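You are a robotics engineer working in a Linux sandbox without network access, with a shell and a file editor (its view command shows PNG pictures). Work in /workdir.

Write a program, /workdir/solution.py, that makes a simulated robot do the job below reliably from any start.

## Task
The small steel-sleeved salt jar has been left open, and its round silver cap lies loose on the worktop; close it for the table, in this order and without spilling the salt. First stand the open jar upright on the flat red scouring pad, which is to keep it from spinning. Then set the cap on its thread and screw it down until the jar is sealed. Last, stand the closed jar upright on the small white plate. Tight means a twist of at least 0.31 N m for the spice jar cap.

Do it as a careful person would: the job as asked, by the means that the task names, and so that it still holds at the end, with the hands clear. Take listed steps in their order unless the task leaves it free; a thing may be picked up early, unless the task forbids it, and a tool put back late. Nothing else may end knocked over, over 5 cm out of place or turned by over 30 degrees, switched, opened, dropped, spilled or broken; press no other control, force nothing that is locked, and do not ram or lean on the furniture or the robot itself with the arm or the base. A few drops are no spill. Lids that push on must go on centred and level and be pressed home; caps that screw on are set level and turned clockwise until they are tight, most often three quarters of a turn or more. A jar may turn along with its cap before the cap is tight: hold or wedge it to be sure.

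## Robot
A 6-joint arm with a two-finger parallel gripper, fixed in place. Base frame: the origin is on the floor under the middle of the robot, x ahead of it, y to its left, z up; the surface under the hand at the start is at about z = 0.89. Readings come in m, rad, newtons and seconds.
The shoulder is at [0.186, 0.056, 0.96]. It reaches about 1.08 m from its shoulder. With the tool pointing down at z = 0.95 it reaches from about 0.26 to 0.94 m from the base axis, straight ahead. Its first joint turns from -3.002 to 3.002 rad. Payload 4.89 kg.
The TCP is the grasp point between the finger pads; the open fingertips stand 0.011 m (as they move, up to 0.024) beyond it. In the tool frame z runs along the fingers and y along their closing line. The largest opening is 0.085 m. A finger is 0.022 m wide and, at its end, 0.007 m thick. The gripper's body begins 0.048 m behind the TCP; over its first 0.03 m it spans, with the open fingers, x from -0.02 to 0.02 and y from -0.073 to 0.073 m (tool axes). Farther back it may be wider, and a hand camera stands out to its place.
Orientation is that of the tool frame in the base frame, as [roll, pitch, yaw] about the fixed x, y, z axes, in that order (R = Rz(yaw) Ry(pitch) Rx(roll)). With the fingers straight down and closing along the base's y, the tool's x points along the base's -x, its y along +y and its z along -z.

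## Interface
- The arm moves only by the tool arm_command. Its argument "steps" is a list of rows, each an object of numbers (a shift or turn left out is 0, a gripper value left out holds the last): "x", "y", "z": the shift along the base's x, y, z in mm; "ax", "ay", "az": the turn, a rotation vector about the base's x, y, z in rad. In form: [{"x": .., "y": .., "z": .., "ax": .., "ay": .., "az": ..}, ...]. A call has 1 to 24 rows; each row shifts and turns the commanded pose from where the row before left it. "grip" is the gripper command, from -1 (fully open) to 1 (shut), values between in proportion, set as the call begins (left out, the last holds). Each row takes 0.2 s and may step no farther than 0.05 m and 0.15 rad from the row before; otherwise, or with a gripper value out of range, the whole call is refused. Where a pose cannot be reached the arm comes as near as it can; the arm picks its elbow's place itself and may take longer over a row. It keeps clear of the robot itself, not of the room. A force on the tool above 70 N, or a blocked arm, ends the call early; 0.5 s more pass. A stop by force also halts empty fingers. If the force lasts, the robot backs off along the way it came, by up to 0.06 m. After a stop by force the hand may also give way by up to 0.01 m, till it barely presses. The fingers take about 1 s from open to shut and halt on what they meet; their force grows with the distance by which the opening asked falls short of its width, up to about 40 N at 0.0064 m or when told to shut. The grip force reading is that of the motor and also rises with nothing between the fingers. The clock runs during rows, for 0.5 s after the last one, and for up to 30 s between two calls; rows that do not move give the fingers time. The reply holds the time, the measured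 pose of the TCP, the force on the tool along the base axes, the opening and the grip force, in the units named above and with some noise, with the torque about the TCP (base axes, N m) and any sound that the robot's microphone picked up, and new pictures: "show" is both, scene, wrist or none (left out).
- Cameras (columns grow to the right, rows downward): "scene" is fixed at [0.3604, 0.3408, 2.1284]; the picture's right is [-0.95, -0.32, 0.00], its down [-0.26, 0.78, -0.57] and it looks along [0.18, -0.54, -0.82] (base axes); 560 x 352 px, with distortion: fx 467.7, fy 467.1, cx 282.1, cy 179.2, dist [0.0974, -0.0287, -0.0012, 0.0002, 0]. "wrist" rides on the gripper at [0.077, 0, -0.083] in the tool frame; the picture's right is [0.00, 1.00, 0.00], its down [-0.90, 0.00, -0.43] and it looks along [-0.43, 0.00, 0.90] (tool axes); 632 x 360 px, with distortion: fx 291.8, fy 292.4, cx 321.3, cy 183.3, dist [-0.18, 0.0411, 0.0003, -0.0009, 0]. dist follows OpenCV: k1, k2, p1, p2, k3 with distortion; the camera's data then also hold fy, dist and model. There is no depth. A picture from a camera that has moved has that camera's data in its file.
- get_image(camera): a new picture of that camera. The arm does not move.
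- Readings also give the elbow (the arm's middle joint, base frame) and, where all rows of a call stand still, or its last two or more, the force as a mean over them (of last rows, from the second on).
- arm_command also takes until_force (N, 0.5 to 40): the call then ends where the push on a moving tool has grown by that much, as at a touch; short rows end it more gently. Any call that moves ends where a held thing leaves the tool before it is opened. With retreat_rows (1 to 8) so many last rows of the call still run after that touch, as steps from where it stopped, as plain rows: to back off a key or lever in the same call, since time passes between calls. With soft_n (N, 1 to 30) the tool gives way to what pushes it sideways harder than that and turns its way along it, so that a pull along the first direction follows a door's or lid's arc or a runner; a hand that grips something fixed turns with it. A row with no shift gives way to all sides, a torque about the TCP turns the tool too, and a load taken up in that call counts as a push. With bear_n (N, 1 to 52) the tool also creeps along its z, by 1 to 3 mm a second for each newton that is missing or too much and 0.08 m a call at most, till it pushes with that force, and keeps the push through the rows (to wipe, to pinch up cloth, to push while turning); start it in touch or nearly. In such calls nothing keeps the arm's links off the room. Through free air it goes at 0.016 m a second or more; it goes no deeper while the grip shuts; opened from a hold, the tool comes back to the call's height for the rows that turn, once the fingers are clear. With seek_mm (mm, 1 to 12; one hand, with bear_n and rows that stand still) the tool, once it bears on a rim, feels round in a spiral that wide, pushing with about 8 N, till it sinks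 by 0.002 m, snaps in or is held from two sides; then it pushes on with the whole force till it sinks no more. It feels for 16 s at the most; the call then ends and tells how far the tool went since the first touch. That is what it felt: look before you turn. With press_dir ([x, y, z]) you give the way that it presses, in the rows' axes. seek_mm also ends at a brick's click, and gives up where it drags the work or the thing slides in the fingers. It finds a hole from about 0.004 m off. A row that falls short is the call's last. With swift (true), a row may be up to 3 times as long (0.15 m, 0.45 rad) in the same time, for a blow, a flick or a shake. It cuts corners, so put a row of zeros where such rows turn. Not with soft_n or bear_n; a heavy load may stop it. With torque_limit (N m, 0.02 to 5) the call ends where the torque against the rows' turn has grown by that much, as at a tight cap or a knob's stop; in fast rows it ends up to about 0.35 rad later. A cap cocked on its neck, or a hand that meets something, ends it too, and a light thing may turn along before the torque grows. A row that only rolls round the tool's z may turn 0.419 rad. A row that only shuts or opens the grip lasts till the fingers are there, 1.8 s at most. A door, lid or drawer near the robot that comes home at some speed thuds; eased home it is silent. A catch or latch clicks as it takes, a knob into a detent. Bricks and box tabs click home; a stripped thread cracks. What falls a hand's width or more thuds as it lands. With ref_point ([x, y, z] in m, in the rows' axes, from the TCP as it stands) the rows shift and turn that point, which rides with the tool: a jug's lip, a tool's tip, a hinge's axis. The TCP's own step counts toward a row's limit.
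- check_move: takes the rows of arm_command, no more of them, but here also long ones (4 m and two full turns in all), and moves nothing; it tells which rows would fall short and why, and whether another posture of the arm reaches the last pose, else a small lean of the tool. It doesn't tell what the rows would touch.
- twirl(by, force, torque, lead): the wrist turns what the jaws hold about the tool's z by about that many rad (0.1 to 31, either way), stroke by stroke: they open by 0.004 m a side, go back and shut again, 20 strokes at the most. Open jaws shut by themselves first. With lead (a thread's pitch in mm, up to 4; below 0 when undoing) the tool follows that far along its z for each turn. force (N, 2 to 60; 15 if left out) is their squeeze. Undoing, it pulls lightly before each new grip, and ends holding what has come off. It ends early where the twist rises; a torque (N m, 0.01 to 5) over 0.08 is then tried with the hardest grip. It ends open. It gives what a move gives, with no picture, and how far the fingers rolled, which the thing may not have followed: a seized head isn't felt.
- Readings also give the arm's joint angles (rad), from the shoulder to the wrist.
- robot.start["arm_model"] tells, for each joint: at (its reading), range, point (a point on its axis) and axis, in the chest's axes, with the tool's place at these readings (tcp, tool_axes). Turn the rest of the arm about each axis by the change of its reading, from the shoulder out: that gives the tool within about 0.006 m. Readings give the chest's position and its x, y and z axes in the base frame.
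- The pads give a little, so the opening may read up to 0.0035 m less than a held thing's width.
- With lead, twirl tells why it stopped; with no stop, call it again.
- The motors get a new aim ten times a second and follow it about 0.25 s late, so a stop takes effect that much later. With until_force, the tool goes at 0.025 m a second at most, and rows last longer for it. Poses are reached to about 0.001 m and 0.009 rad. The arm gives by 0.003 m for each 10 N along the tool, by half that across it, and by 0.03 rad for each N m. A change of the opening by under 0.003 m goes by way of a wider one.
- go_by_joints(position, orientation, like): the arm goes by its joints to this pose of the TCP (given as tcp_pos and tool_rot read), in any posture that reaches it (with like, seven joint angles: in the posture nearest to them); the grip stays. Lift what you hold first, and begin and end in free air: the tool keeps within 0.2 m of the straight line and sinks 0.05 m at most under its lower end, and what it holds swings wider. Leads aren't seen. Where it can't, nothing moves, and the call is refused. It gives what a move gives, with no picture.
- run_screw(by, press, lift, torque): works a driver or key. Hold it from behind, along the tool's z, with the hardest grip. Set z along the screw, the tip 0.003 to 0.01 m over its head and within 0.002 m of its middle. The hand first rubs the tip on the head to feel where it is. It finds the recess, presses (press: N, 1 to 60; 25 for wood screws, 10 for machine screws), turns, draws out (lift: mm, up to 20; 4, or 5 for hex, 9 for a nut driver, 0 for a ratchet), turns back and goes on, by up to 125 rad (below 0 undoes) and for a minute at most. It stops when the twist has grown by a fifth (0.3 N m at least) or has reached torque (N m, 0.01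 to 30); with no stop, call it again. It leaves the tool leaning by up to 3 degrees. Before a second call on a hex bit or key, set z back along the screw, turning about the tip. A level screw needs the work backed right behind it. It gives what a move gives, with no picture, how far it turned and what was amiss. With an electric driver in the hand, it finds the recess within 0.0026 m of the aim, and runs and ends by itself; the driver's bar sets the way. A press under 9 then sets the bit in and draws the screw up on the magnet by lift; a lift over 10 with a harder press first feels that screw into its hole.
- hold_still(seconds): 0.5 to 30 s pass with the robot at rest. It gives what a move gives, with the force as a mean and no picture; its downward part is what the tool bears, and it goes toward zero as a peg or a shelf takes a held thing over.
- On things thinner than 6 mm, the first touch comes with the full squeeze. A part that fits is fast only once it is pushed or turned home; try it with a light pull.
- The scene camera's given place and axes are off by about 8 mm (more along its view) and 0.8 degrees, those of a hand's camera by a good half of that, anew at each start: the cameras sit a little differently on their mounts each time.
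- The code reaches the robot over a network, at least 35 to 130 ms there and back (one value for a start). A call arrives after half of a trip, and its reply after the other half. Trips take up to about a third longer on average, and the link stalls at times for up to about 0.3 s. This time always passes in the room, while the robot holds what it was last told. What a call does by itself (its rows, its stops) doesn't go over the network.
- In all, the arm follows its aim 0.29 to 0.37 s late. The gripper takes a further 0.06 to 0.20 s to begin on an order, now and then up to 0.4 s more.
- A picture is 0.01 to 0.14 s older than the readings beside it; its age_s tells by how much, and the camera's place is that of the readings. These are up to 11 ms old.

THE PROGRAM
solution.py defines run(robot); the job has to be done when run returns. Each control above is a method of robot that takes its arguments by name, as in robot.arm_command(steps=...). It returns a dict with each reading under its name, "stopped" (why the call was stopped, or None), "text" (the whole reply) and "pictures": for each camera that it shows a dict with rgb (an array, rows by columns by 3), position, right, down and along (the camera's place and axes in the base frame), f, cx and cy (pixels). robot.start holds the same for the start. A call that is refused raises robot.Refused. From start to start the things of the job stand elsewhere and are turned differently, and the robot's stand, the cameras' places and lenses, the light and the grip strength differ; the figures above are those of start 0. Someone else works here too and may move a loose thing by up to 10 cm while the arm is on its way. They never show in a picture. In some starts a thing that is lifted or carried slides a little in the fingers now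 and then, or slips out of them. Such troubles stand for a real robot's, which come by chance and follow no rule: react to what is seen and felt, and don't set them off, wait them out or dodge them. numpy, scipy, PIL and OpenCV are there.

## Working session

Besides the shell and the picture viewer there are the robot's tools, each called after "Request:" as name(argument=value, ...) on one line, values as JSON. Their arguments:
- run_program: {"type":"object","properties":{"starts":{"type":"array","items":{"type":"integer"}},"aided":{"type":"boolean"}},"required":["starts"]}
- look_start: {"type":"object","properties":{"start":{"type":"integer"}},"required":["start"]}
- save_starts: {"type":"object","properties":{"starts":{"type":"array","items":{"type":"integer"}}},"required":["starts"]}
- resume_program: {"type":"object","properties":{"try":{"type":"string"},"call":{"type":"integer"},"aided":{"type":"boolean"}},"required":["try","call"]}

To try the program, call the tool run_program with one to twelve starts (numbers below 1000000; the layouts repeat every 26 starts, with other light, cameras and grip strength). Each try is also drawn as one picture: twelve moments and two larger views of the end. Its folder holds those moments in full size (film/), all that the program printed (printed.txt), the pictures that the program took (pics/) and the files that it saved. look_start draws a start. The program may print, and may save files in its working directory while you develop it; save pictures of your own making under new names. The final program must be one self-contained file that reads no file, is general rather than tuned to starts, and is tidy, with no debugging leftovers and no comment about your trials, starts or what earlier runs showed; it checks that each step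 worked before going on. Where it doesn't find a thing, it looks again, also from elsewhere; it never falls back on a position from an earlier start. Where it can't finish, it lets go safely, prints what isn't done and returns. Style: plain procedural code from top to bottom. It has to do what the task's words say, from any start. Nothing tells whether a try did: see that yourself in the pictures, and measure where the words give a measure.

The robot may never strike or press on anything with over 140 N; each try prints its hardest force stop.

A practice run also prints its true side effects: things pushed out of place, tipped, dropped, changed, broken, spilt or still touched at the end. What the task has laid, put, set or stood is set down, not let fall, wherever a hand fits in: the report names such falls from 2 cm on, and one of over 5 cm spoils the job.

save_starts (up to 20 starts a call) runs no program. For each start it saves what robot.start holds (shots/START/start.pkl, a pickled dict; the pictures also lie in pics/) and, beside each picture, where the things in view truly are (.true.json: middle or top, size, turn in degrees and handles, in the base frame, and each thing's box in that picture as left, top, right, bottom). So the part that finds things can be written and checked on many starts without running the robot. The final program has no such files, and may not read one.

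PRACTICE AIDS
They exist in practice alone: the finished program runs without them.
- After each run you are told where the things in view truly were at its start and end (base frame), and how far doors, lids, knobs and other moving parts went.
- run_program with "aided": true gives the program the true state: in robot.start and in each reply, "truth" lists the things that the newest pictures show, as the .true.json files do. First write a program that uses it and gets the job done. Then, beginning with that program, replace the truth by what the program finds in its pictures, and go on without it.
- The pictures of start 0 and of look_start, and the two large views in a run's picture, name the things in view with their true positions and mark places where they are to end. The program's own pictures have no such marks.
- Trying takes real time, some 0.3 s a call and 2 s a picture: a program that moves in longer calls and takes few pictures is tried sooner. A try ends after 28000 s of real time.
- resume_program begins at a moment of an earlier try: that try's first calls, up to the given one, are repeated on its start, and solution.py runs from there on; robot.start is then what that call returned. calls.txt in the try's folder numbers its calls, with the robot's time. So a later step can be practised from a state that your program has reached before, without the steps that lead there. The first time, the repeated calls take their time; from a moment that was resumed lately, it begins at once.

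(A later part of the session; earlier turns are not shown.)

```bash
cd /workdir && cat dev/build.sh && sed -n 1,420p dev/main.py
```

```text
cd /workdir/dev; cat main.py debug.py > ../solution.py
"""Closes the salt jar: stands it on the red pad, screws its cap on and stands it on the white plate."""

import cv2
import numpy as np
from scipy.optimize import least_squares
from scipy.spatial.transform import Rotation

UP = np.array([0.0, 0.0, 1.0])
LEVEL = np.array([1.0, 1.0, 0.0])
PIVOT = np.array([0.06, 0.0, 0.0])  # the axis of the arm's first joint
DOWN = np.pi / 2                    # dip of the fingers when they work from above
SLANT = np.radians(42)              # dip of the fingers when they hold the jar

WORKTOP = 0.89
PAD_TOP = WORKTOP + 0.009
PAD_HALF = np.array([0.075, 0.05])
PLATE_FLOOR = WORKTOP + 0.006
PLATE_RIM = WORKTOP + 0.02
JAR_HEIGHT = 0.096
CAP_HEIGHT = 0.015
FREE_DEPTH = 0.37                   # utensils hang over the worktop farther in than this
TIGHT = 0.38                        # N m, with a margin over the 0.31 that seals the jar
PRESS = 46                          # N, so that the pad holds the jar against that twist

state = {}


class Stuck(Exception):
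    """The job can't go on."""


# Geometry

def flat(angle):
    return np.array([np.cos(angle), np.sin(angle), 0.0])


def frame(angle):
    return np.column_stack([flat(angle), flat(angle + np.pi / 2), UP])


def wrap(angle):
    return (angle + np.pi) % (2 * np.pi) - np.pi


def bearing(place, origin=PIVOT):
    return np.arctan2(place[1] - origin[1], place[0] - origin[0])


def apart(place, other=PIVOT):
    return np.hypot(place[0] - other[0], place[1] - other[1])


def at_height(place, z):
    return np.array([place[0], place[1], z])


def cells(count, step):
    """A level square of points round the origin."""
    return np.moveaxis(np.mgrid[-count:count + 1, -count:count + 1, 0:1][..., 0], 0, -1) * step


def depth(place):
    """How far a place lies behind the worktop's front edge."""
    return (place * LEVEL) @ flat(state["inward"]) - state["front"]


def support(place):
    """The height of what lies under a place."""
    pad, plate = state["pad"], state["plate"]
    if np.all(np.abs((place - pad) @ frame(pad[2]))[:2] < PAD_HALF):
        return PAD_TOP
    if plate is not None and apart(place, plate) < 0.09:
        return PLATE_FLOOR
    return WORKTOP


# The arm

def tcp():
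    return np.array(state["reply"]["tcp_pos"])


def tool_axes():
    return Rotation.from_euler("xyz", state["reply"]["tool_rot"]).as_matrix()


def axes_for(heading, dip):
    along = flat(heading) * np.cos(dip) - UP * np.sin(dip)
    across = flat(heading + np.pi / 2)
    return np.column_stack([np.cross(across, along), across, along])


def attitude():
    """Heading and dip of the fingers. The heading isn't wrapped: it tells how far the wrist is wound."""
    axes, joints = tool_axes(), state["reply"]["joint angles"]
    wound = joints[0] - joints[-1]
    heading = wound + wrap(np.arctan2(-axes[0, 1], axes[1, 1]) - wound)
    return heading, np.arctan2(-axes[2, 2], axes[:, 2] @ flat(heading))


def slant_heading(place):
    """The heading for a slanted hand at a place: outward, or sideways where the wrist lacks room."""
    reach = apart(place)
    return bearing(place) - np.arccos(np.clip((reach ** 2 + 0.18 ** 2 - 0.42 ** 2) / (0.36 * reach), -1, 1))


def command(robot, rows, **options):
    """Runs rows and returns why they were stopped, or an empty string."""
    state["reply"] = robot.arm_command(steps=rows, **options)
    return state["reply"]["stopped"] or ""


def move(robot, position, heading=None, dip=None, step=0.04, within=0.003):
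    """Goes to a pose in a straight line. Returns False if a held thing left the fingers on the way."""
    goal = np.array([now if asked is None else asked for now, asked in zip(attitude(), (heading, dip))])
    if dip is None:
        goal[1] = state["dip"]
    state["dip"] = goal[1]
    for attempt in range(3):
        shift, start, axes = position - tcp(), np.array(attitude()), tool_axes()
        turn = np.linalg.norm(goal - start)
        if attempt and np.linalg.norm(shift) < within and turn < 0.02:
            break
        count = int(max(np.linalg.norm(shift) / step, turn / (3 * step))) + 1
        rows = []
        for between in np.linspace(start, goal, count + 1)[1:]:
            roll = Rotation.from_matrix(axes_for(*between) @ axes.T).as_rotvec()
            rows.append(dict(zip(("x", "y", "z", "ax", "ay", "az"), np.r_[1000 * shift / count, roll].tolist())))
            axes = axes_for(*between)
        rows.append({})
        for first in range(0, len(rows), 24):
            stop = command(robot, rows[first:first + 24])
            if "left the tool" in stop:
                return False
            if stop:
                raise Stuck("the arm was stopped: " + stop)
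    return True


def grip(robot, opening):
    command(robot, [{}], grip=float(np.clip(1 - 2 * opening / 0.085, -1, 1)))


def holding():
    return 0.042 < state["reply"]["opening"] < 0.055 and state["reply"]["grasp_force"] > 10


def touch_down(robot, travel, force=3):
    """Lowers the hand gently. Returns True if it met something."""
    return "force" in command(robot, [{"z": -1.5}] * min(24, int(travel / 0.0015) + 1), until_force=force)


def back_off(robot):
    """Opens the slanted hand and draws it back and up, to where it sees what it held."""
    behind = -flat(attitude()[0])
    grip(robot, 0.066)
    move(robot, tcp() + 0.06 * behind + 0.02 * UP)
    move(robot, at_height(tcp() + 0.06 * behind, 1.03))


def rise(robot):
    """Takes the empty hand out from under what hangs, to a height where it passes over the things."""
    out = max(0.0, depth(tcp()) - FREE_DEPTH - 0.03) * flat(state["inward"])
    if tcp()[2] < 1.05 or out.any():
        move(robot, at_height(tcp() - out, max(tcp()[2], 1.06)))


# Pictures

def project(view, points):
    local = (np.float32(points) - np.float32(view["origin"])) @ np.float32(view["axes"])
    x, y = np.moveaxis(local[..., :2] / np.maximum(local[..., 2:], 1e-3), -1, 0)
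    k1, k2, p1, p2, k3 = map(float, view["dist"])
    r = np.minimum(x * x + y * y, 2.5)
    gain = 1 + r * (k1 + r * (k2 + r * k3))
    u = view["cx"] + view["f"] * (x * gain + 2 * p1 * x * y + p2 * (r + 2 * x * x))
    v = view["cy"] + view["fy"] * (y * gain + 2 * p2 * x * y + p1 * (r + 2 * y * y))
    return np.float32(np.stack([u, v], -1))


def rays(view, pixels):
    """Lines of sight through pixels, in the camera's axes."""
    lens = np.array([[view["f"], 0, view["cx"]], [0, view["fy"], view["cy"]], [0, 0, 1]])
    pixels = np.float64(pixels).reshape(-1, 1, 2)
    xy = cv2.undistortPointsIter(pixels, lens, np.float64(view["dist"]), None, None, (3, 30, 1e-6))[:, 0]
    return np.c_[xy, np.ones(len(xy))]


def on_level(view, sight, z):
    """Where lines of sight meet a level plane. Those that miss it end far away."""
    way = sight @ view["axes"].T
    return view["origin"] + way * (z - view["origin"][2]) / np.minimum(way[:, 2:], -1e-3)


def sample(image, pixels):
    parts = np.array_split(pixels, len(pixels) // 30000 + 1)
    return np.concatenate([cv2.remap(np.float32(image), part, None, cv2.INTER_LINEAR) for part in parts])


def blur(image, sigma):
    return cv2.GaussianBlur(image, (0, 0), sigma)


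def remounted(view, mount):
    turn = Rotation.from_rotvec(mount[3:]).as_matrix()
    return dict(view, origin=view["origin"] + view["axes"] @ mount[:3], axes=view["axes"] @ turn)


def mask_fingers(view):
    half = state["reply"]["opening"] / 2
    tip = np.sqrt(0.0575 ** 2 - (half - 0.0057) ** 2) - 0.031
    profile = ((half - 0.002, tip), (half + 0.01, tip), (half - 0.002, tip - 0.052),
               (half + 0.028, tip - 0.047), (0.068, -0.06))
    for side in (-1, 1):
        corners = np.array([(x, side * y, z) for x in (-0.013, 0.013) for y, z in profile])
        pixels = np.int32(project(view, tcp() + corners @ tool_axes().T))
        cv2.fillConvexPoly(view["clear"], cv2.convexHull(pixels), 0)


def look(robot, camera="wrist"):
    """Takes a picture and prepares the maps that the finders use."""
    picture = robot.get_image(camera=camera)["pictures"][camera]
    rgb = np.float32(picture["rgb"])
    grey = rgb.mean(2)
    view = dict(picture, grey=grey, origin=np.array(picture["position"]),
                axes=np.column_stack([picture["right"], picture["down"], picture["along"]]),
                clear=np.pad(np.ones(np.subtract(grey.shape, 4), np.uint8), 2))
    if camera == "wrist":
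        view = remounted(view, state["mount"])
        mask_fingers(view)
    clear = view["clear"]

    # Edges as strength and doubled angle, so that light-to-dark and dark-to-light count alike.
    smooth = blur(np.log(rgb + 25), 0.9)
    gx, gy = (cv2.Sobel(smooth, cv2.CV_32F, *order) / 8 for order in ((1, 0), (0, 1)))
    size = np.sqrt((gx * gx + gy * gy).mean(2)) + 1e-6
    weight = clear / (size * (size + 0.008))
    view["edges"] = np.dstack([(gx * gx - gy * gy).mean(2) * weight, (2 * gx * gy).mean(2) * weight, clear])

    red, green, blue = np.moveaxis(blur(rgb, 0.8), -1, 0)
    view["red"] = clear * (np.minimum(red - 2 * green + blue, red - blue) > 0.16 * (red + green + blue + 30))

    # The worktop sets the picture's white: "pale" is what resembles it.
    low, view["white"] = np.percentile(grey[clear > 0], [70, 88])
    tint = blur(rgb, 1.5)
    tint /= tint.sum(2, keepdims=True) + 1
    usual = np.median(tint[(grey >= low) & (grey <= view["white"])], 0)
    view["pale"] = clear * (grey > 0.6 * view["white"]) * (np.abs(tint - usual).sum(2) < 0.08)
    return view


# Round things. An outline is a list of (radius, height, angle from the camera's side, runs upright).

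def arc(radius, height, half_angle, count):
    return [(radius, height, angle, 0) for angle in np.linspace(-half_angle, half_angle, 2 * count + 1)[1::2]]


def outline_points(view, bases, outline):
    radius, height, angle, upright = np.float32(outline).T
    toward = np.float32(view["origin"] - bases)
    angle = np.arctan2(toward[:, 1:2], toward[:, :1]) + angle
    cos, sin = np.cos(angle), np.sin(angle)
    points = np.float32(bases)[:, None] + np.stack([radius * cos, radius * sin, height + 0 * cos], -1)
    return points, np.stack([-sin * (1 - upright), cos * (1 - upright), upright + 0 * cos], -1)


def values(view, image, bases, outline):
    return sample(image, project(view, outline_points(view, bases, outline)[0]))


def outline_fit(view, bases, outline):
    """For each base, the share of the outline's visible part that runs along edges of the picture."""
    points, tangents = outline_points(view, bases, outline)
    pixels = project(view, points)
    du, dv = np.moveaxis(project(view, points + 0.002 * tangents) - pixels, -1, 0)
    cos2, sin2, seen = np.moveaxis(sample(view["edges"], pixels), -1, 0)
    strength = np.hypot(cos2, sin2) + 1e-6
    along = (cos2 * (dv * dv - du * du) - 2 * sin2 * du * dv) / ((du * du + dv * dv + 1e-9) * strength)
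    return (strength * np.maximum(along, 0) ** 6).sum(1) / np.maximum(seen.sum(1), 0.7 * len(outline))


def ramp(value, zero, one):
    return np.clip((value - zero) / (one - zero), 0, 1)


def like_salt_jar(view, bases):
    """Grey grains under a plain sleeve; peppercorns are far darker."""
    foot = [point for height in (0.009, 0.013, 0.017, 0.021) for point in arc(0.022, height, 0.9, 8)]
    sleeve = [point for height in (0.034, 0.046, 0.058, 0.07) for point in arc(0.024, height, 0.9, 6)]
    grain = np.abs(blur(view["grey"], 0.6) - blur(view["grey"], 2))
    foot_tone, sleeve_tone, foot_grain, sleeve_grain = (
        np.percentile(values(view, image, bases, part), 75, axis=1) + 0.1
        for image in (view["grey"], grain) for part in (foot, sleeve))
    ratio = foot_tone / sleeve_tone
    return (ramp(ratio, 0.34, 0.44) * ramp(ratio, 1.1, 0.9) * ramp(foot_grain / foot_tone, 0.03, 0.06)
            * ramp(sleeve_grain / sleeve_tone, 0.07, 0.03))


def like_cap(view, bases):
    """Polished steel, with glints and dark reflections, lying in the open."""
    top = [point for radius in (0.004, 0.008, 0.012, 0.016, 0.02) for point in arc(radius, 0.014, np.pi, 16)]
    tones = values(view, view["grey"], bases, top)
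    around = values(view, view["pale"] | view["red"] | 1 - view["clear"], bases, arc(0.045, 0, np.pi, 24))
    return (ramp(tones.max(1) / view["white"], 0.8, 1.0) * ramp(tones.std(1) / (tones.mean(1) + 1), 0.06, 0.12)
            * ramp(around.mean(1), 0.3, 0.6))


def like_plate(view, bases):
    dish = arc(0.05, 0.008, np.pi, 16) + arc(0.075, 0.014, np.pi, 24)
    pale, seen = (values(view, view[name], bases, dish).sum(1) for name in ("pale", "clear"))
    return ramp(pale / (seen + 1), 0.3, 0.65)


SLEEVE = ((0.0251, 0.03), (0.0242, 0.04), (0.0233, 0.05), (0.0227, 0.06), (0.0224, 0.07), (0.0227, 0.08),
          (0.0233, 0.09))
JAR = dict(outline=arc(0.0253, 0.026, 1.1, 14) + arc(0.0234, 0.094, 1.1, 6)
           + [(radius, height, side, 1) for radius, height in SLEEVE for side in (-1.43, 1.43)],
           least=0.42, looks=like_salt_jar)
MOUTH = dict(outline=arc(0.0234, 0.094, np.pi, 48), least=0.5, looks=None)
CAP = dict(outline=arc(0.0251, 0.0112, np.pi, 32) + arc(0.025, 0.002, 1.2, 8), least=0.45, looks=like_cap)
PLATE = dict(outline=arc(0.089, 0.02, np.pi, 48), least=0.42, looks=like_plate)


def sharpen(view, thing, base, span, plane=np.eye(3)):
    """Shifts a base along the first two rows of plane to where the thing's outline fits best."""
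    for step in (span / 12, span / 60):
        bases = base + cells(12, step).reshape(-1, 3) @ plane
        fits = outline_fit(view, bases, thing["outline"])
        base = bases[fits.argmax()]
    return base, fits.max()


def find(view, thing, level, near=None):
    """The middle of a thing's foot, if the picture shows it standing at that level; else None."""
    height = np.median([point[1] for point in thing["outline"]])
    rows, columns = view["grey"].shape
    bases = on_level(view, rays(view, np.mgrid[0:columns:2, 0:rows:2].reshape(2, -1).T), level + height)
    away = np.linalg.norm((bases - (PIVOT if near is None else near)) * LEVEL, axis=1)
    bases = bases[(away < (1.05 if near is None else 0.14)) & (bases[:, 2] < level + height + 1e-4)] - height * UP
    if not len(bases):
        return None
    fits = outline_fit(view, bases, thing["outline"])
    best = np.argsort(-fits)[:3000]
    likeness = thing["looks"](view, bases[best]) if thing["looks"] else np.ones(len(best))
    choice = np.argmax(fits[best] * likeness)
    base = bases[best[choice]]
    base, fit = sharpen(view, thing, base, 0.02 * np.linalg.norm(base - view["origin"]))
    return base if fit * likeness[choice] > thing["least"] else None


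def find_held(view, thing, offset):
    """Where a held thing's foot is, as (ahead, left, up) from the TCP; it may have slid from that offset."""
    axes = frame(attitude()[0])
    base, fit = sharpen(view, thing, tcp() + axes @ offset, 0.014, axes.T[[0, 2, 1]])
    return (base - tcp()) @ axes if fit > 0.8 * thing["least"] else offset


# The pad and the worktop

def find_pad(view, near=None):
    """The pad's (x, y, yaw), or None. A pose given as near is kept if the picture agrees with it."""
    if near is None:
        count, _, stats, middles = cv2.connectedComponentsWithStats(view["red"])
        if count < 2:
            return None
        near = on_level(view, rays(view, middles[1 + stats[1:, 4].argmax()]), PAD_TOP)[0] * LEVEL
    plan, votes = cells(100, 0.002), 1.2 * view["red"] - 0.2 * view["clear"]
    votes = np.minimum(*(sample(votes, project(view, plan + at_height(near, z)))
                         for z in (WORKTOP + 0.002, PAD_TOP - 0.002)))
    yaws = near[2] + np.arange(0, np.pi, np.pi / 36)
    shapes = [np.all(np.abs(cells(46, 0.002) @ frame(yaw))[..., :2] < PAD_HALF, -1) for yaw in yaws]
    fits = np.array([cv2.filter2D(votes, -1, np.float32(shape / shape.sum())) for shape in shapes])
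    turn, row, column = np.unravel_index(fits.argmax(), fits.shape)
    if fits.max() < 0.4:
        return None
    return near if fits[0, 100, 100] > fits.max() - 0.04 else at_height(near + plan[row, column], yaws[turn])


def pad_border(view):
    """Lines of sight to the border of the largest red patch, where nothing cuts it off."""
    patches = cv2.findContours(view["red"], cv2.RETR_EXTERNAL, cv2.CHAIN_APPROX_NONE)[0]
    border = max(patches, key=len)[:, 0]
    return rays(view, border[cv2.erode(view["clear"], np.ones((5, 5)))[border[:, 1], border[:, 0]] > 0][::2])


def border_misfit(view, border, pad):
    """By how many pixels lines of sight pass outside the pad, a box with rounded corners."""
    gaps = []
    for z in (WORKTOP + 0.002, PAD_TOP - 0.002):
        out = np.abs((on_level(view, border, z) - pad) @ frame(pad[2]))[:, :2] - PAD_HALF + 0.007
        gaps.append(np.linalg.norm(np.maximum(out, 0), axis=1) + np.minimum(out.max(1), 0) - 0.007)
    return np.min(gaps, 0) * view["f"] / (view["origin"][2] - WORKTOP)


def find_front_edge(view):
    """The direction into the worktop and the distance of its front edge from the origin, or None."""
    best = (0, None)
    distances, along = np.arange(0.1, 0.6, 0.005), np.arange(-0.7, 0.7, 0.01)
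    for inward in np.arange(-1.7, 1.7, 0.02):
        line = distances[:, None, None] * flat(inward) + along[:, None] * flat(inward + np.pi / 2) + WORKTOP * UP
        inside, outside = (project(view, line + side * 0.006 * flat(inward)) for side in (1, -1))
        lengths = 0.01 * np.sum(sample(view["pale"], inside) * sample(view["clear"] - view["pale"], outside), 1)
        if lengths.max() > best[0]:
            best = (lengths.max(), (inward, distances[lengths.argmax()]))
    return best[1] if best[0] > 0.35 else None


def clear_heading(view, jar):
    """The heading at which the fingers pass the dark things that stand beside the jar."""
    plan = cells(30, 0.004)
    pixels = project(view, jar + plan + 0.012 * UP)
    dark = (sample(blur(view["grey"], 2), pixels) < 0.26 * view["white"]) & (sample(view["clear"], pixels) > 0.9)
    others = np.r_[plan[dark & (np.linalg.norm(plan, axis=-1) > 0.04)], [UP]]
    hand = np.array([(ahead, side * width, 0) for side in (-1, 1)
                     for ahead, width in ((0.012, 0.038), (-0.012, 0.044), (-0.027, 0.062), (-0.05, 0.066))])
    headings = slant_heading(jar) + np.radians([-5, 0, -10, 5, -15, 10, -20, 15, -25, 20])
    room = [np.linalg.norm(others[:, None] - hand @ frame(heading).T, axis=-1).min() for heading in headings]
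    return headings[np.argmax(np.minimum(room, 0.014))]
```

```bash
cd /workdir && sed -n 420,800p dev/main.py; cat dev/debug.py; cat dev/mk.py
```

```text
# Looking about

def look_towards(robot, place):
    """Looks at a place from above, or from afar where the hand has no room over it."""
    rise(robot)
    heading = bearing(place)
    reach = np.clip(apart(place) - 0.02, 0.36, 0.52)
    dip = np.clip(np.radians(110) - np.arctan2(apart(place) - reach + 0.09, 0.29), np.radians(58), DOWN)
    move(robot, at_height(PIVOT + reach * flat(heading), 1.12), heading, dip, within=0.01)
    return look(robot)


def outlooks(robot, reaches):
    """Wrist pictures of one part of the worktop after another."""
    for reach in reaches:
        for turn in (0.0, -0.5, 0.5, -0.25, -0.9, 0.25, 0.9):
            yield look_towards(robot, PIVOT + reach * flat(state["inward"] + turn))


def locate(robot, name, finder, guess=None):
    """Finds a thing from nearby: where it is expected, where the scene camera sees it, or by a search."""
    def clues():
        yield guess
        yield finder(look(robot, "scene"), None)
        for view in outlooks(robot, (0.55, 0.8, 0.38)):
            yield finder(view, None)

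    for clue in clues():
        found = None if clue is None else finder(look_towards(robot, clue), clue)
        if found is not None:
            return found
    raise Stuck(f"the {name} wasn't found")


def find_worktop(robot):
    """Finds the front edge, which tells which way the wall lies and where the hand has headroom."""
    for turn in (0.0, -0.6, 0.6, -1.2, 1.2):
        move(robot, at_height(PIVOT + 0.37 * flat(turn), 1.19), turn, DOWN, within=0.01)
        edge = find_front_edge(look(robot))
        if edge is not None:
            state["inward"], state["front"] = edge
            return
    raise Stuck("the worktop's edge wasn't found")


def calibrate(robot):
    """Looks at the pad from several sides, and fits its pose together with the wrist camera's mount."""
    for _ in range(3):
        pad = locate(robot, "red pad", find_pad)
        over = pad * LEVEL - max(0.0, depth(pad) - FREE_DEPTH + 0.04) * flat(state["inward"])
        views = [look(robot)]
        for turn, back, z in ((1.3, 0.02, 1.08), (0.0, -0.01, 1.0), (-1.5, 0.02, 1.08)):
            heading = bearing(over) + turn
            move(robot, at_height(over - back * flat(heading), z), heading, DOWN, within=0.01)
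            views.append(look(robot))
        if any(find_pad(view, pad) is None for view in views):
            continue
        borders = [pad_border(view) for view in views]

        def misfits(x):
            return [border_misfit(remounted(view, x[3:9]), border, x[:3]) - x[9]
                    for view, border in zip(views, borders)]

        fit = least_squares(lambda x: np.concatenate(misfits(x) + [x[3:9] / 0.01]), np.r_[pad, np.zeros(7)],
                            loss="soft_l1", f_scale=0.5, x_scale=[1] * 9 + [100])
        if max(np.median(np.abs(part)) for part in misfits(fit.x)) < 1.0 and np.abs(fit.x[3:9]).max() < 0.03:
            state["pad"], state["mount"] = fit.x[:3], fit.x[3:9]
            return
    raise Stuck("the red pad couldn't be measured")


# Moving the jar

def sight_jar(robot, guess):
    """Finds the upright jar from in front. Returns its place and the heading to take it at."""
    def clues():
        yield guess
        for view in outlooks(robot, (0.9, 0.65, 0.45)):
            yield find(view, JAR, WORKTOP)

    for clue in clues():
        if clue is not None:
            rise(robot)
            heading = slant_heading(clue)
            back = np.clip(apart(clue) - 0.5, 0.12, 0.22)
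            move(robot, at_height(clue - back * flat(heading), 1.06), heading, np.radians(50), within=0.01)
            view = look(robot)
            jar = find(view, JAR, support(clue), clue)
            if jar is not None:
                return jar, clear_heading(view, jar)
    raise Stuck("the salt jar wasn't found standing upright")


def take_jar(robot, guess):
    """Grips the jar's waist from the side. Returns its foot's offset from the TCP."""
    for _ in range(6):
        guess, heading = sight_jar(robot, guess)
        grip(robot, 0.061)
        for back, height, step in ((0.1, 0.122, 0.04), (0.05, 0.078, 0.03), (0.008, 0.073, 0.012)):
            jar = at_height(guess, support(guess))
            move(robot, jar - back * flat(heading) + height * UP, heading, SLANT, step, 0.002)
            guess = find(look(robot), JAR, jar[2], jar)
            if guess is None or apart(guess, jar) > 0.005 + back / 5:
                break
        else:
            grip(robot, 0)
            if holding():
                return np.array([(guess - tcp()) @ flat(heading), 0, guess[2] - tcp()[2]])
        if back < 0.1:
            back_off(robot)
        guess = jar if guess is None else guess
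    raise Stuck("the salt jar couldn't be gripped")


def carry(robot, offset, aim, height):
    """Carries the held jar low to where aim points, and sets it down. Returns False if it was lost.

    aim takes a picture and returns the place for the jar's foot, and whether the picture showed it.
    """
    behind = -flat(attitude()[0])
    if not move(robot, tcp() + 0.014 * UP, step=0.007):
        return False
    if depth(tcp()) > 0.5 and not move(robot, tcp() + 0.05 * behind + 0.008 * UP, step=0.02):
        return False
    if not move(robot, at_height(tcp(), height - offset[2]), step=0.01):
        return False
    unseen = 0
    for _ in range(16):
        view = look(robot)
        offset = find_held(view, JAR, offset)
        foot = tcp() + frame(attitude()[0]) @ offset
        place, seen = aim(view)
        unseen = 0 if seen else unseen + 1
        way = (place - foot) * LEVEL
        if depth(foot) > 0.51:
            way = (0.49 - depth(foot)) * flat(state["inward"])
        elif apart(foot, place) < 0.006:
            if unseen < 2:
                return set_down(robot, offset, place[2])
            aim(look(robot, "scene"))
            way = -0.08 * flat(attitude()[0])
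        goal = at_height(foot + way / np.ceil(np.linalg.norm(way) / 0.13), height)
        heading = slant_heading(goal)
        if not move(robot, goal - frame(heading) @ offset, heading, step=0.022, within=0.005) or not holding():
            return False
    raise Stuck("the place for the jar wasn't found again")


def set_down(robot, offset, level):
    """Lowers the held jar till it stands. Returns False if it was lost."""
    if not move(robot, at_height(tcp(), level + 0.008 - offset[2]), step=0.008):
        return False
    touched = touch_down(robot, 0.02)
    if not holding():
        return False
    if not touched:
        raise Stuck("the jar met nothing to stand on")
    return True


def stand_jar(robot, guess, aim, height, arrived):
    """Moves the jar till a picture shows it upright where it belongs. Returns its place."""
    for _ in range(5):
        offset = take_jar(robot, guess)
        placed = carry(robot, offset, aim, height)
        guess = tcp() + frame(attitude()[0]) @ offset
        back_off(robot)
        view = look(robot)
        aim(view)
        jar = find(view, JAR, support(guess), guess)
        if placed and jar is not None and arrived(jar):
            return jar
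        guess = guess if jar is None else jar
    raise Stuck("the jar didn't stay where it was put")


def aim_at_pad(view):
    """The pad's middle, or a spot nearer the front edge if the hand has no headroom there."""
    found = find_pad(view, state["pad"])
    if found is not None:
        state["pad"] = found
    pad = state["pad"]
    inward = flat(state["inward"]) @ frame(pad[2])
    farthest = np.r_[PAD_HALF - 0.032, 0] * np.clip(2 * inward, -1, 1)
    share = np.clip((depth(pad) - FREE_DEPTH) / (farthest @ inward), 0, 1)
    return at_height(pad - share * frame(pad[2]) @ farthest, PAD_TOP), found is not None


def on_pad(jar):
    pad = state["pad"]
    return np.all(np.abs((jar - pad) @ frame(pad[2]))[:2] < PAD_HALF - 0.024)


def find_plate(view, near):
    return find(view, PLATE, WORKTOP, near)


def aim_at_plate(view):
    found = find_plate(view, state["plate"])
    if found is not None:
        state["plate"] = found
    return at_height(state["plate"], PLATE_FLOOR), found is not None


def on_plate(jar):
    return apart(jar, state["plate"]) < 0.025


# The cap

def find_cap(view, near):
    return find(view, CAP, WORKTOP if near is None else support(near), near)


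def capping_heading(jar):
    """The heading to start turning at: along the wall, with the camera passing on the open side."""
    return min(state["inward"] + np.pi / 2, bearing(jar) + 2.3)


def take_cap(robot, guess, jar):
    """Grips the cap from above. Returns its foot's offset from the TCP."""
    for _ in range(6):
        guess = locate(robot, "cap", find_cap, guess)
        heading = capping_heading(jar) if apart(guess, jar) > 0.19 else bearing(jar, guess)
        heading = bearing(guess) + np.clip(wrap(heading - bearing(guess) + 0.3) - 0.3, -2.9, 2.4)
        grip(robot, 0.066)
        for height in (0.16, 0.065):
            cap = at_height(guess, support(guess))
            move(robot, cap + height * UP, heading, DOWN)
            guess = find_cap(look(robot), cap)
            if guess is None or apart(guess, cap) > 0.015:
                break
        else:
            move(robot, guess + 0.0235 * UP, heading, step=0.015, within=0.001)
            grip(robot, 0)
            if holding():
                return np.array([(guess - tcp()) @ flat(heading), 0, guess[2] - tcp()[2]])
            grip(robot, 0.066)
    raise Stuck("the cap couldn't be gripped")


def bring_cap(robot, offset, jar):
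    """Carries the held cap over the jar's mouth. Returns the jar's place and the cap's offset, or None."""
    over = jar[2] + JAR_HEIGHT + 0.016 - offset[2]
    beside = jar + min(0.17, apart(tcp(), jar)) * flat(bearing(tcp(), jar))
    if not (move(robot, tcp() + 0.02 * UP, step=0.02, within=0.01)
            and move(robot, at_height(beside, tcp()[2]), step=0.03, within=0.01)
            and move(robot, at_height(beside, over), step=0.03, within=0.005)):
        return None
    for attempt in range(5):
        heading = capping_heading(jar)
        if not move(robot, at_height(jar + 0.052 * flat(heading), over + 0.03 * (attempt % 2)), heading):
            return None
        view = look(robot)
        mouth = find(view, MOUTH, PAD_TOP, jar)
        if mouth is None:
            jar = jar + moved_with_pad(view)
        elif apart(mouth, jar) > 0.012:
            jar = mouth
        else:
            offset = find_held(view, CAP, offset)
            above = mouth + (JAR_HEIGHT + 0.011) * UP - frame(heading) @ offset
            arrived = (move(robot, at_height(above, tcp()[2]), heading, step=0.02)
                       and move(robot, above, heading, step=0.01, within=0.0008))
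            return (mouth, offset) if arrived and holding() else None
    raise Stuck("the jar's mouth wasn't found")


def moved_with_pad(view):
    """How far the pad has been moved since it was last seen."""
    before = state["pad"]
    aim_at_pad(view)
    return (state["pad"] - before) * LEVEL


def start_thread(robot, offset):
    """Sets the held cap on the jar, gives it half a turn and lets go. Returns False if it was lost."""
    touched = touch_down(robot, 0.02)
    if not holding():
        return False
    if touched:
        middle = (frame(attitude()[0]) @ offset * LEVEL).tolist()
        command(robot, [{}] + [{"az": -0.135}] * 23, bear_n=8, torque_limit=0.3, ref_point=middle)
        grip(robot, 0.066)
    return touched


def press_and_turn(robot, turn, rows, torque):
    """Bears on the cap with the fingertips and turns it. Returns True if the twist rose to that torque."""
    start = tcp()[2]
    command(robot, [{}] * 5, bear_n=PRESS)
    if tcp()[2] < start - 0.005:
        return False
    stop = command(robot, [{"az": -turn}] * rows, bear_n=PRESS, torque_limit=torque)
    return "torque" in stop and tcp()[2] > start - 0.005


def tighten(robot, jar):
    """Screws the cap down with the fingertips on its top, which presses the jar into the pad.

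    Returns the jar's place once the cap is tight, else None.
    """
    for _ in range(4):
        heading = capping_heading(jar) - 0.3
        move(robot, at_height(tcp(), jar[2] + 0.155), dip=DOWN, step=0.02)
        move(robot, jar + 0.155 * UP, heading)
        cap = find(look(robot), dict(CAP, looks=None), jar[2] + JAR_HEIGHT + 0.001, jar)
        if cap is None or apart(cap, jar) > 0.012:
            return None
        jar = at_height(cap, jar[2])
        grip(robot, 0.03)
        move(robot, cap + (CAP_HEIGHT + 0.03) * UP, heading, step=0.01, within=0.001)
        tight = touch_down(robot, 0.018, 4) and press_and_turn(robot, 0.1, 24, TIGHT)
        tight = tight and press_and_turn(robot, 0.03, 8, TIGHT - 0.02)
        if tcp()[2] < cap[2] + CAP_HEIGHT + 0.014:
            grip(robot, 0.066)
        command(robot, [{"z": 12}] * 3)
        grip(robot, 0.066)
        if tight:
            return at_height(tcp(), jar[2])
    return None


def close_jar(robot, jar):
    """Fetches the cap and screws it tight. Returns the jar's place."""
    guess = None
    for _ in range(4):
        offset = take_cap(robot, guess, jar)
        over = bring_cap(robot, offset, jar)
        if over is not None:
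            jar, offset = over
            if start_thread(robot, offset):
                closed = tighten(robot, jar)
                if closed is not None:
                    return closed
        if holding():
            raise Stuck("the cap met no thread")
        guess = tcp()
        grip(robot, 0.066)
    raise Stuck("the cap couldn't be screwed tight")


def let_go(robot):
    """Stands what the hand holds on whatever is under it, and takes the hand away."""
    if holding():
        for _ in range(5):
            if touch_down(robot, 0.034):
                break
    if state["dip"] < np.radians(45):
        back_off(robot)
    else:
        grip(robot, 0.066)
    rise(robot)


def run(robot):
    state.update(reply=robot.start, dip=DOWN, mount=np.zeros(6), inward=0.0, front=np.inf, pad=None, plate=None)
    to_do = ["stand the jar on the pad", "screw the cap tight", "stand the jar on the plate"]
    try:
        find_worktop(robot)
        calibrate(robot)
        jar = stand_jar(robot, None, aim_at_pad, PAD_TOP + 0.017, on_pad)
        to_do.pop(0)
        jar = close_jar(robot, jar)
        to_do.pop(0)
        state["plate"] = locate(robot, "white plate", find_plate)
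        stand_jar(robot, jar, aim_at_plate, PLATE_RIM + 0.014, on_plate)
        to_do.pop(0)
        rise(robot)
        print("The jar is closed and stands on the plate.")
    except (Stuck, robot.Refused) as trouble:
        print(f"Stopped, as {trouble}. Not done: {', '.join(to_do) or 'take the hand away'}.")
        try:
            let_go(robot)
        except (Stuck, robot.Refused) as more:
            print(f"The hand couldn't be taken clear, as {more}.")


# ---- development wrapper (not part of the final program)
import pickle, sys, time, traceback
def note(*a):
    with open('log.txt','a') as f: print(*a,file=f)
def r3(a,k=4): return None if a is None else ' '.join(f'{x:.{k}f}' for x in np.ravel(a))
TRUTH={}; COUNT=[0]
class Spy:
    def __init__(s,robot): s.robot=robot; s.Refused=robot.Refused; s.start=robot.start
    def truth(s,r):
        for t in r.get('truth') or []:
            n={'rock salt jar':'jar','scouring pad':'pad','side plate':'plate','spice jar cap':'cap','peppercorn jar':'pcorn'}.get(t['name'])
            if n=='cap' and 'pcorn' in TRUTH and apart(t['centre'],TRUTH['pcorn']['centre'])<0.02: continue
            if n=='cap' and t['centre'][2]>0.98 and np.hypot(*t['centre'][:2])>0.92: continue
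            if n:
                if n not in TRUTH or TRUTH[n]['centre']!=t['centre'] or TRUTH[n]['yaw']!=t['yaw']: note('    T',n,r3(t['centre'],3),t['yaw'],t['tilt'])
                TRUTH[n]=t
    def arm_command(s,steps,**o):
        r=s.robot.arm_command(steps=steps,**o); f=sys._getframe(2); who=f.f_code.co_name
        if who in('move','grip','touch_down'): who=f.f_back.f_code.co_name+'.'+who[0]
        heard=[l for l in r['text'].split('\n') if l.startswith('heard')]
        state['reply']=r
        note(f"{r['time_s']:.1f} {who} n{len(steps)} | {r3(r['tcp_pos'])} | {r3(attitude(),3)} | F {r3(r['ft_force'],1)} Tz {r['wrist_torque'][2]} w {r['opening']} g {r['grasp_force']} q7 {r['joint angles'][6]}",(r['stopped'] or '')[:70],*heard)
        return r
    def get_image(s,camera):
        r=s.robot.get_image(camera=camera); s.truth(r); COUNT[0]+=1; tag=sys._getframe(2).f_code.co_name
        p=dict(r['pictures'][camera]); p['rgb']=cv2.imencode('.png',p['rgb'])[1]
        pickle.dump(dict(pic=p,T=dict(TRUTH),state={k:v for k,v in state.items() if k!='reply'},camera=camera,r={k:v for k,v in state['reply'].items() if k not in('pictures','truth','text')}),open(f'{COUNT[0]:02d}_{tag}.pkl','wb'))
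        note('  pic',COUNT[0],tag,camera)
        return r
def traced(name):
    f=globals()[name]
    def g(*a,**k):
        out=f(*a,**k); kind=''
        if name in('find','sharpen','find_held'): kind={len(JAR['outline'])+0.42:'JAR'}.get(len(a[1]['outline'])+a[1]['least']) or {0.5:'MOUTH',0.45:'CAP',0.42:'PLATE'}.get(a[1]['least'],'?')
        if name=='sharpen': LAST[0]=out[1]
        else: note('    ',name,kind,r3(out),f'fit {LAST[0]:.2f}' if kind else '')
        return out
    globals()[name]=g
LAST=[0]
for _n in('find','sharpen','find_held','find_pad','find_front_edge','clear_heading'): traced(_n)
_run=run
def run(robot):
    try: _run(Spy(robot))
    except Exception: print(traceback.format_exc()[-1500:])
    note('mount',r3(state['mount']))
import sys,pickle,cv2,numpy as np
out=sys.argv[1]; cols=int(sys.argv[2]); ims=[]
for f in sys.argv[3:]:
    if f.endswith('.pkl'):
        a=pickle.load(open(f,'rb'))['pic']['rgb']
        if a.ndim<3: a=cv2.imdecode(a,1)
        a=a[:,:,::-1]
    else: a=cv2.imread(f)
    b=np.zeros((360,632,3),np.uint8); 
    if a.shape[0]>360 or a.shape[1]>632: 
        k=min(360/a.shape[0],632/a.shape[1]); a=cv2.resize(a,None,fx=k,fy=k,interpolation=cv2.INTER_AREA)[:360,:632]
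    b[:a.shape[0],:a.shape[1]]=a
    cv2.putText(b,'/'.join(f.split('/')[-2:])[-40:],(3,14),0,0.45,(0,0,255),1)
    ims.append(b)
while len(ims)%cols: ims.append(np.zeros_like(ims[0]))
cv2.imwrite(out,np.vstack([np.hstack(ims[i:i+cols]) for i in range(0,len(ims),cols)]),[1,92])
```

Request:
run_program(starts=[0,1], aided=true)

```text
start 0: the program ran to its end; ended at 158 s after 114 calls; force stops 0; side effects: none; picture: runs/014_start0/film.png
truly, at the start (base frame, m): rock salt jar middle [0.947, -0.09, 0.938], turned 13.0 degrees; scouring pad middle [0.709, -0.354, 0.895], turned 23.0 degrees; side plate middle [0.442, -0.584, 0.9], turned 27.0 degrees
truly, at the end (base frame, m): rock salt jar middle [0.441, -0.582, 0.944], turned -4.0 degrees; scouring pad middle [0.71, -0.356, 0.895], turned 23.0 degrees; side plate middle [0.442, -0.584, 0.9], turned 27.0 degrees; spice jar cap middle [0.441, -0.582, 1.0], turned -4.0 degrees
truly, parts that move: sesame mill head turns from 0 (shut) to 360 (open) degrees: -0 at the start, -0 to -0 on the way, -0 at the end; pepper mill head turns from 0 (shut) to 360 (open) degrees: 0 at the start, 0 to 0 on the way, 0 at the end
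The jar is closed and stands on the plate.

start 1: the program ran to its end; ended at 154 s after 110 calls; force stops 0; side effects: none; picture: runs/014_start1/film.png
truly, at the start (base frame, m): rock salt jar middle [0.907, -0.091, 0.938], turned 92.0 degrees; scouring pad middle [0.598, -0.296, 0.895], turned 175.0 degrees; side plate middle [0.414, -0.532, 0.9], turned -15.0 degrees; wide turner middle [0.796, -0.244, 1.32], turned -38.0 degrees; narrow turner middle [0.794, -0.199, 1.327], turned -38.0 degrees; wooden spatula middle [0.795, -0.295, 1.285], turned -38.0 degrees; palm scrubber middle [0.786, -0.332, 1.36], turned -150.0 degrees; serving spoon middle [0.796, -0.151, 1.323], turned -38.0 degrees; spice jar cap middle [0.54, -0.13, 0.897], turned -90.0 degrees; ladle middle [0.793, -0.114, 1.326], turned -38.0 degrees; palm scrubber middle [0.804, -0.363, 1.352], turned -150.0 degrees; cotton glove middle [0.785, -0.434, 1.342], its own corners [[0.731, -0.384, 1.339], [0.747, -0.415, 1.267], [0.822, -0.476, 1.265], [0.811, -0.447, 1.436]], 22% lying open
truly, at the end (base frame, m): rock salt jar middle [0.417, -0.533, 0.944], turned 44.0 degrees; scouring pad middle [0.598, -0.298, 0.895], turned 174.0 degrees; side plate middle [0.414, -0.532, 0.9], turned -15.0 degrees; spice jar cap middle [0.417, -0.533, 1.0], turned 141.0 degrees
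truly, parts that move: pepper mill head turns from 0 (shut) to 360 (open) degrees: 0 at the start, 0 to 0 on the way, 0 at the end; sesame mill head turns from 0 (shut) to 360 (open) degrees: -0 at the start, -0 to -0 on the way, -0 at the end
The jar is closed and stands on the plate.
```

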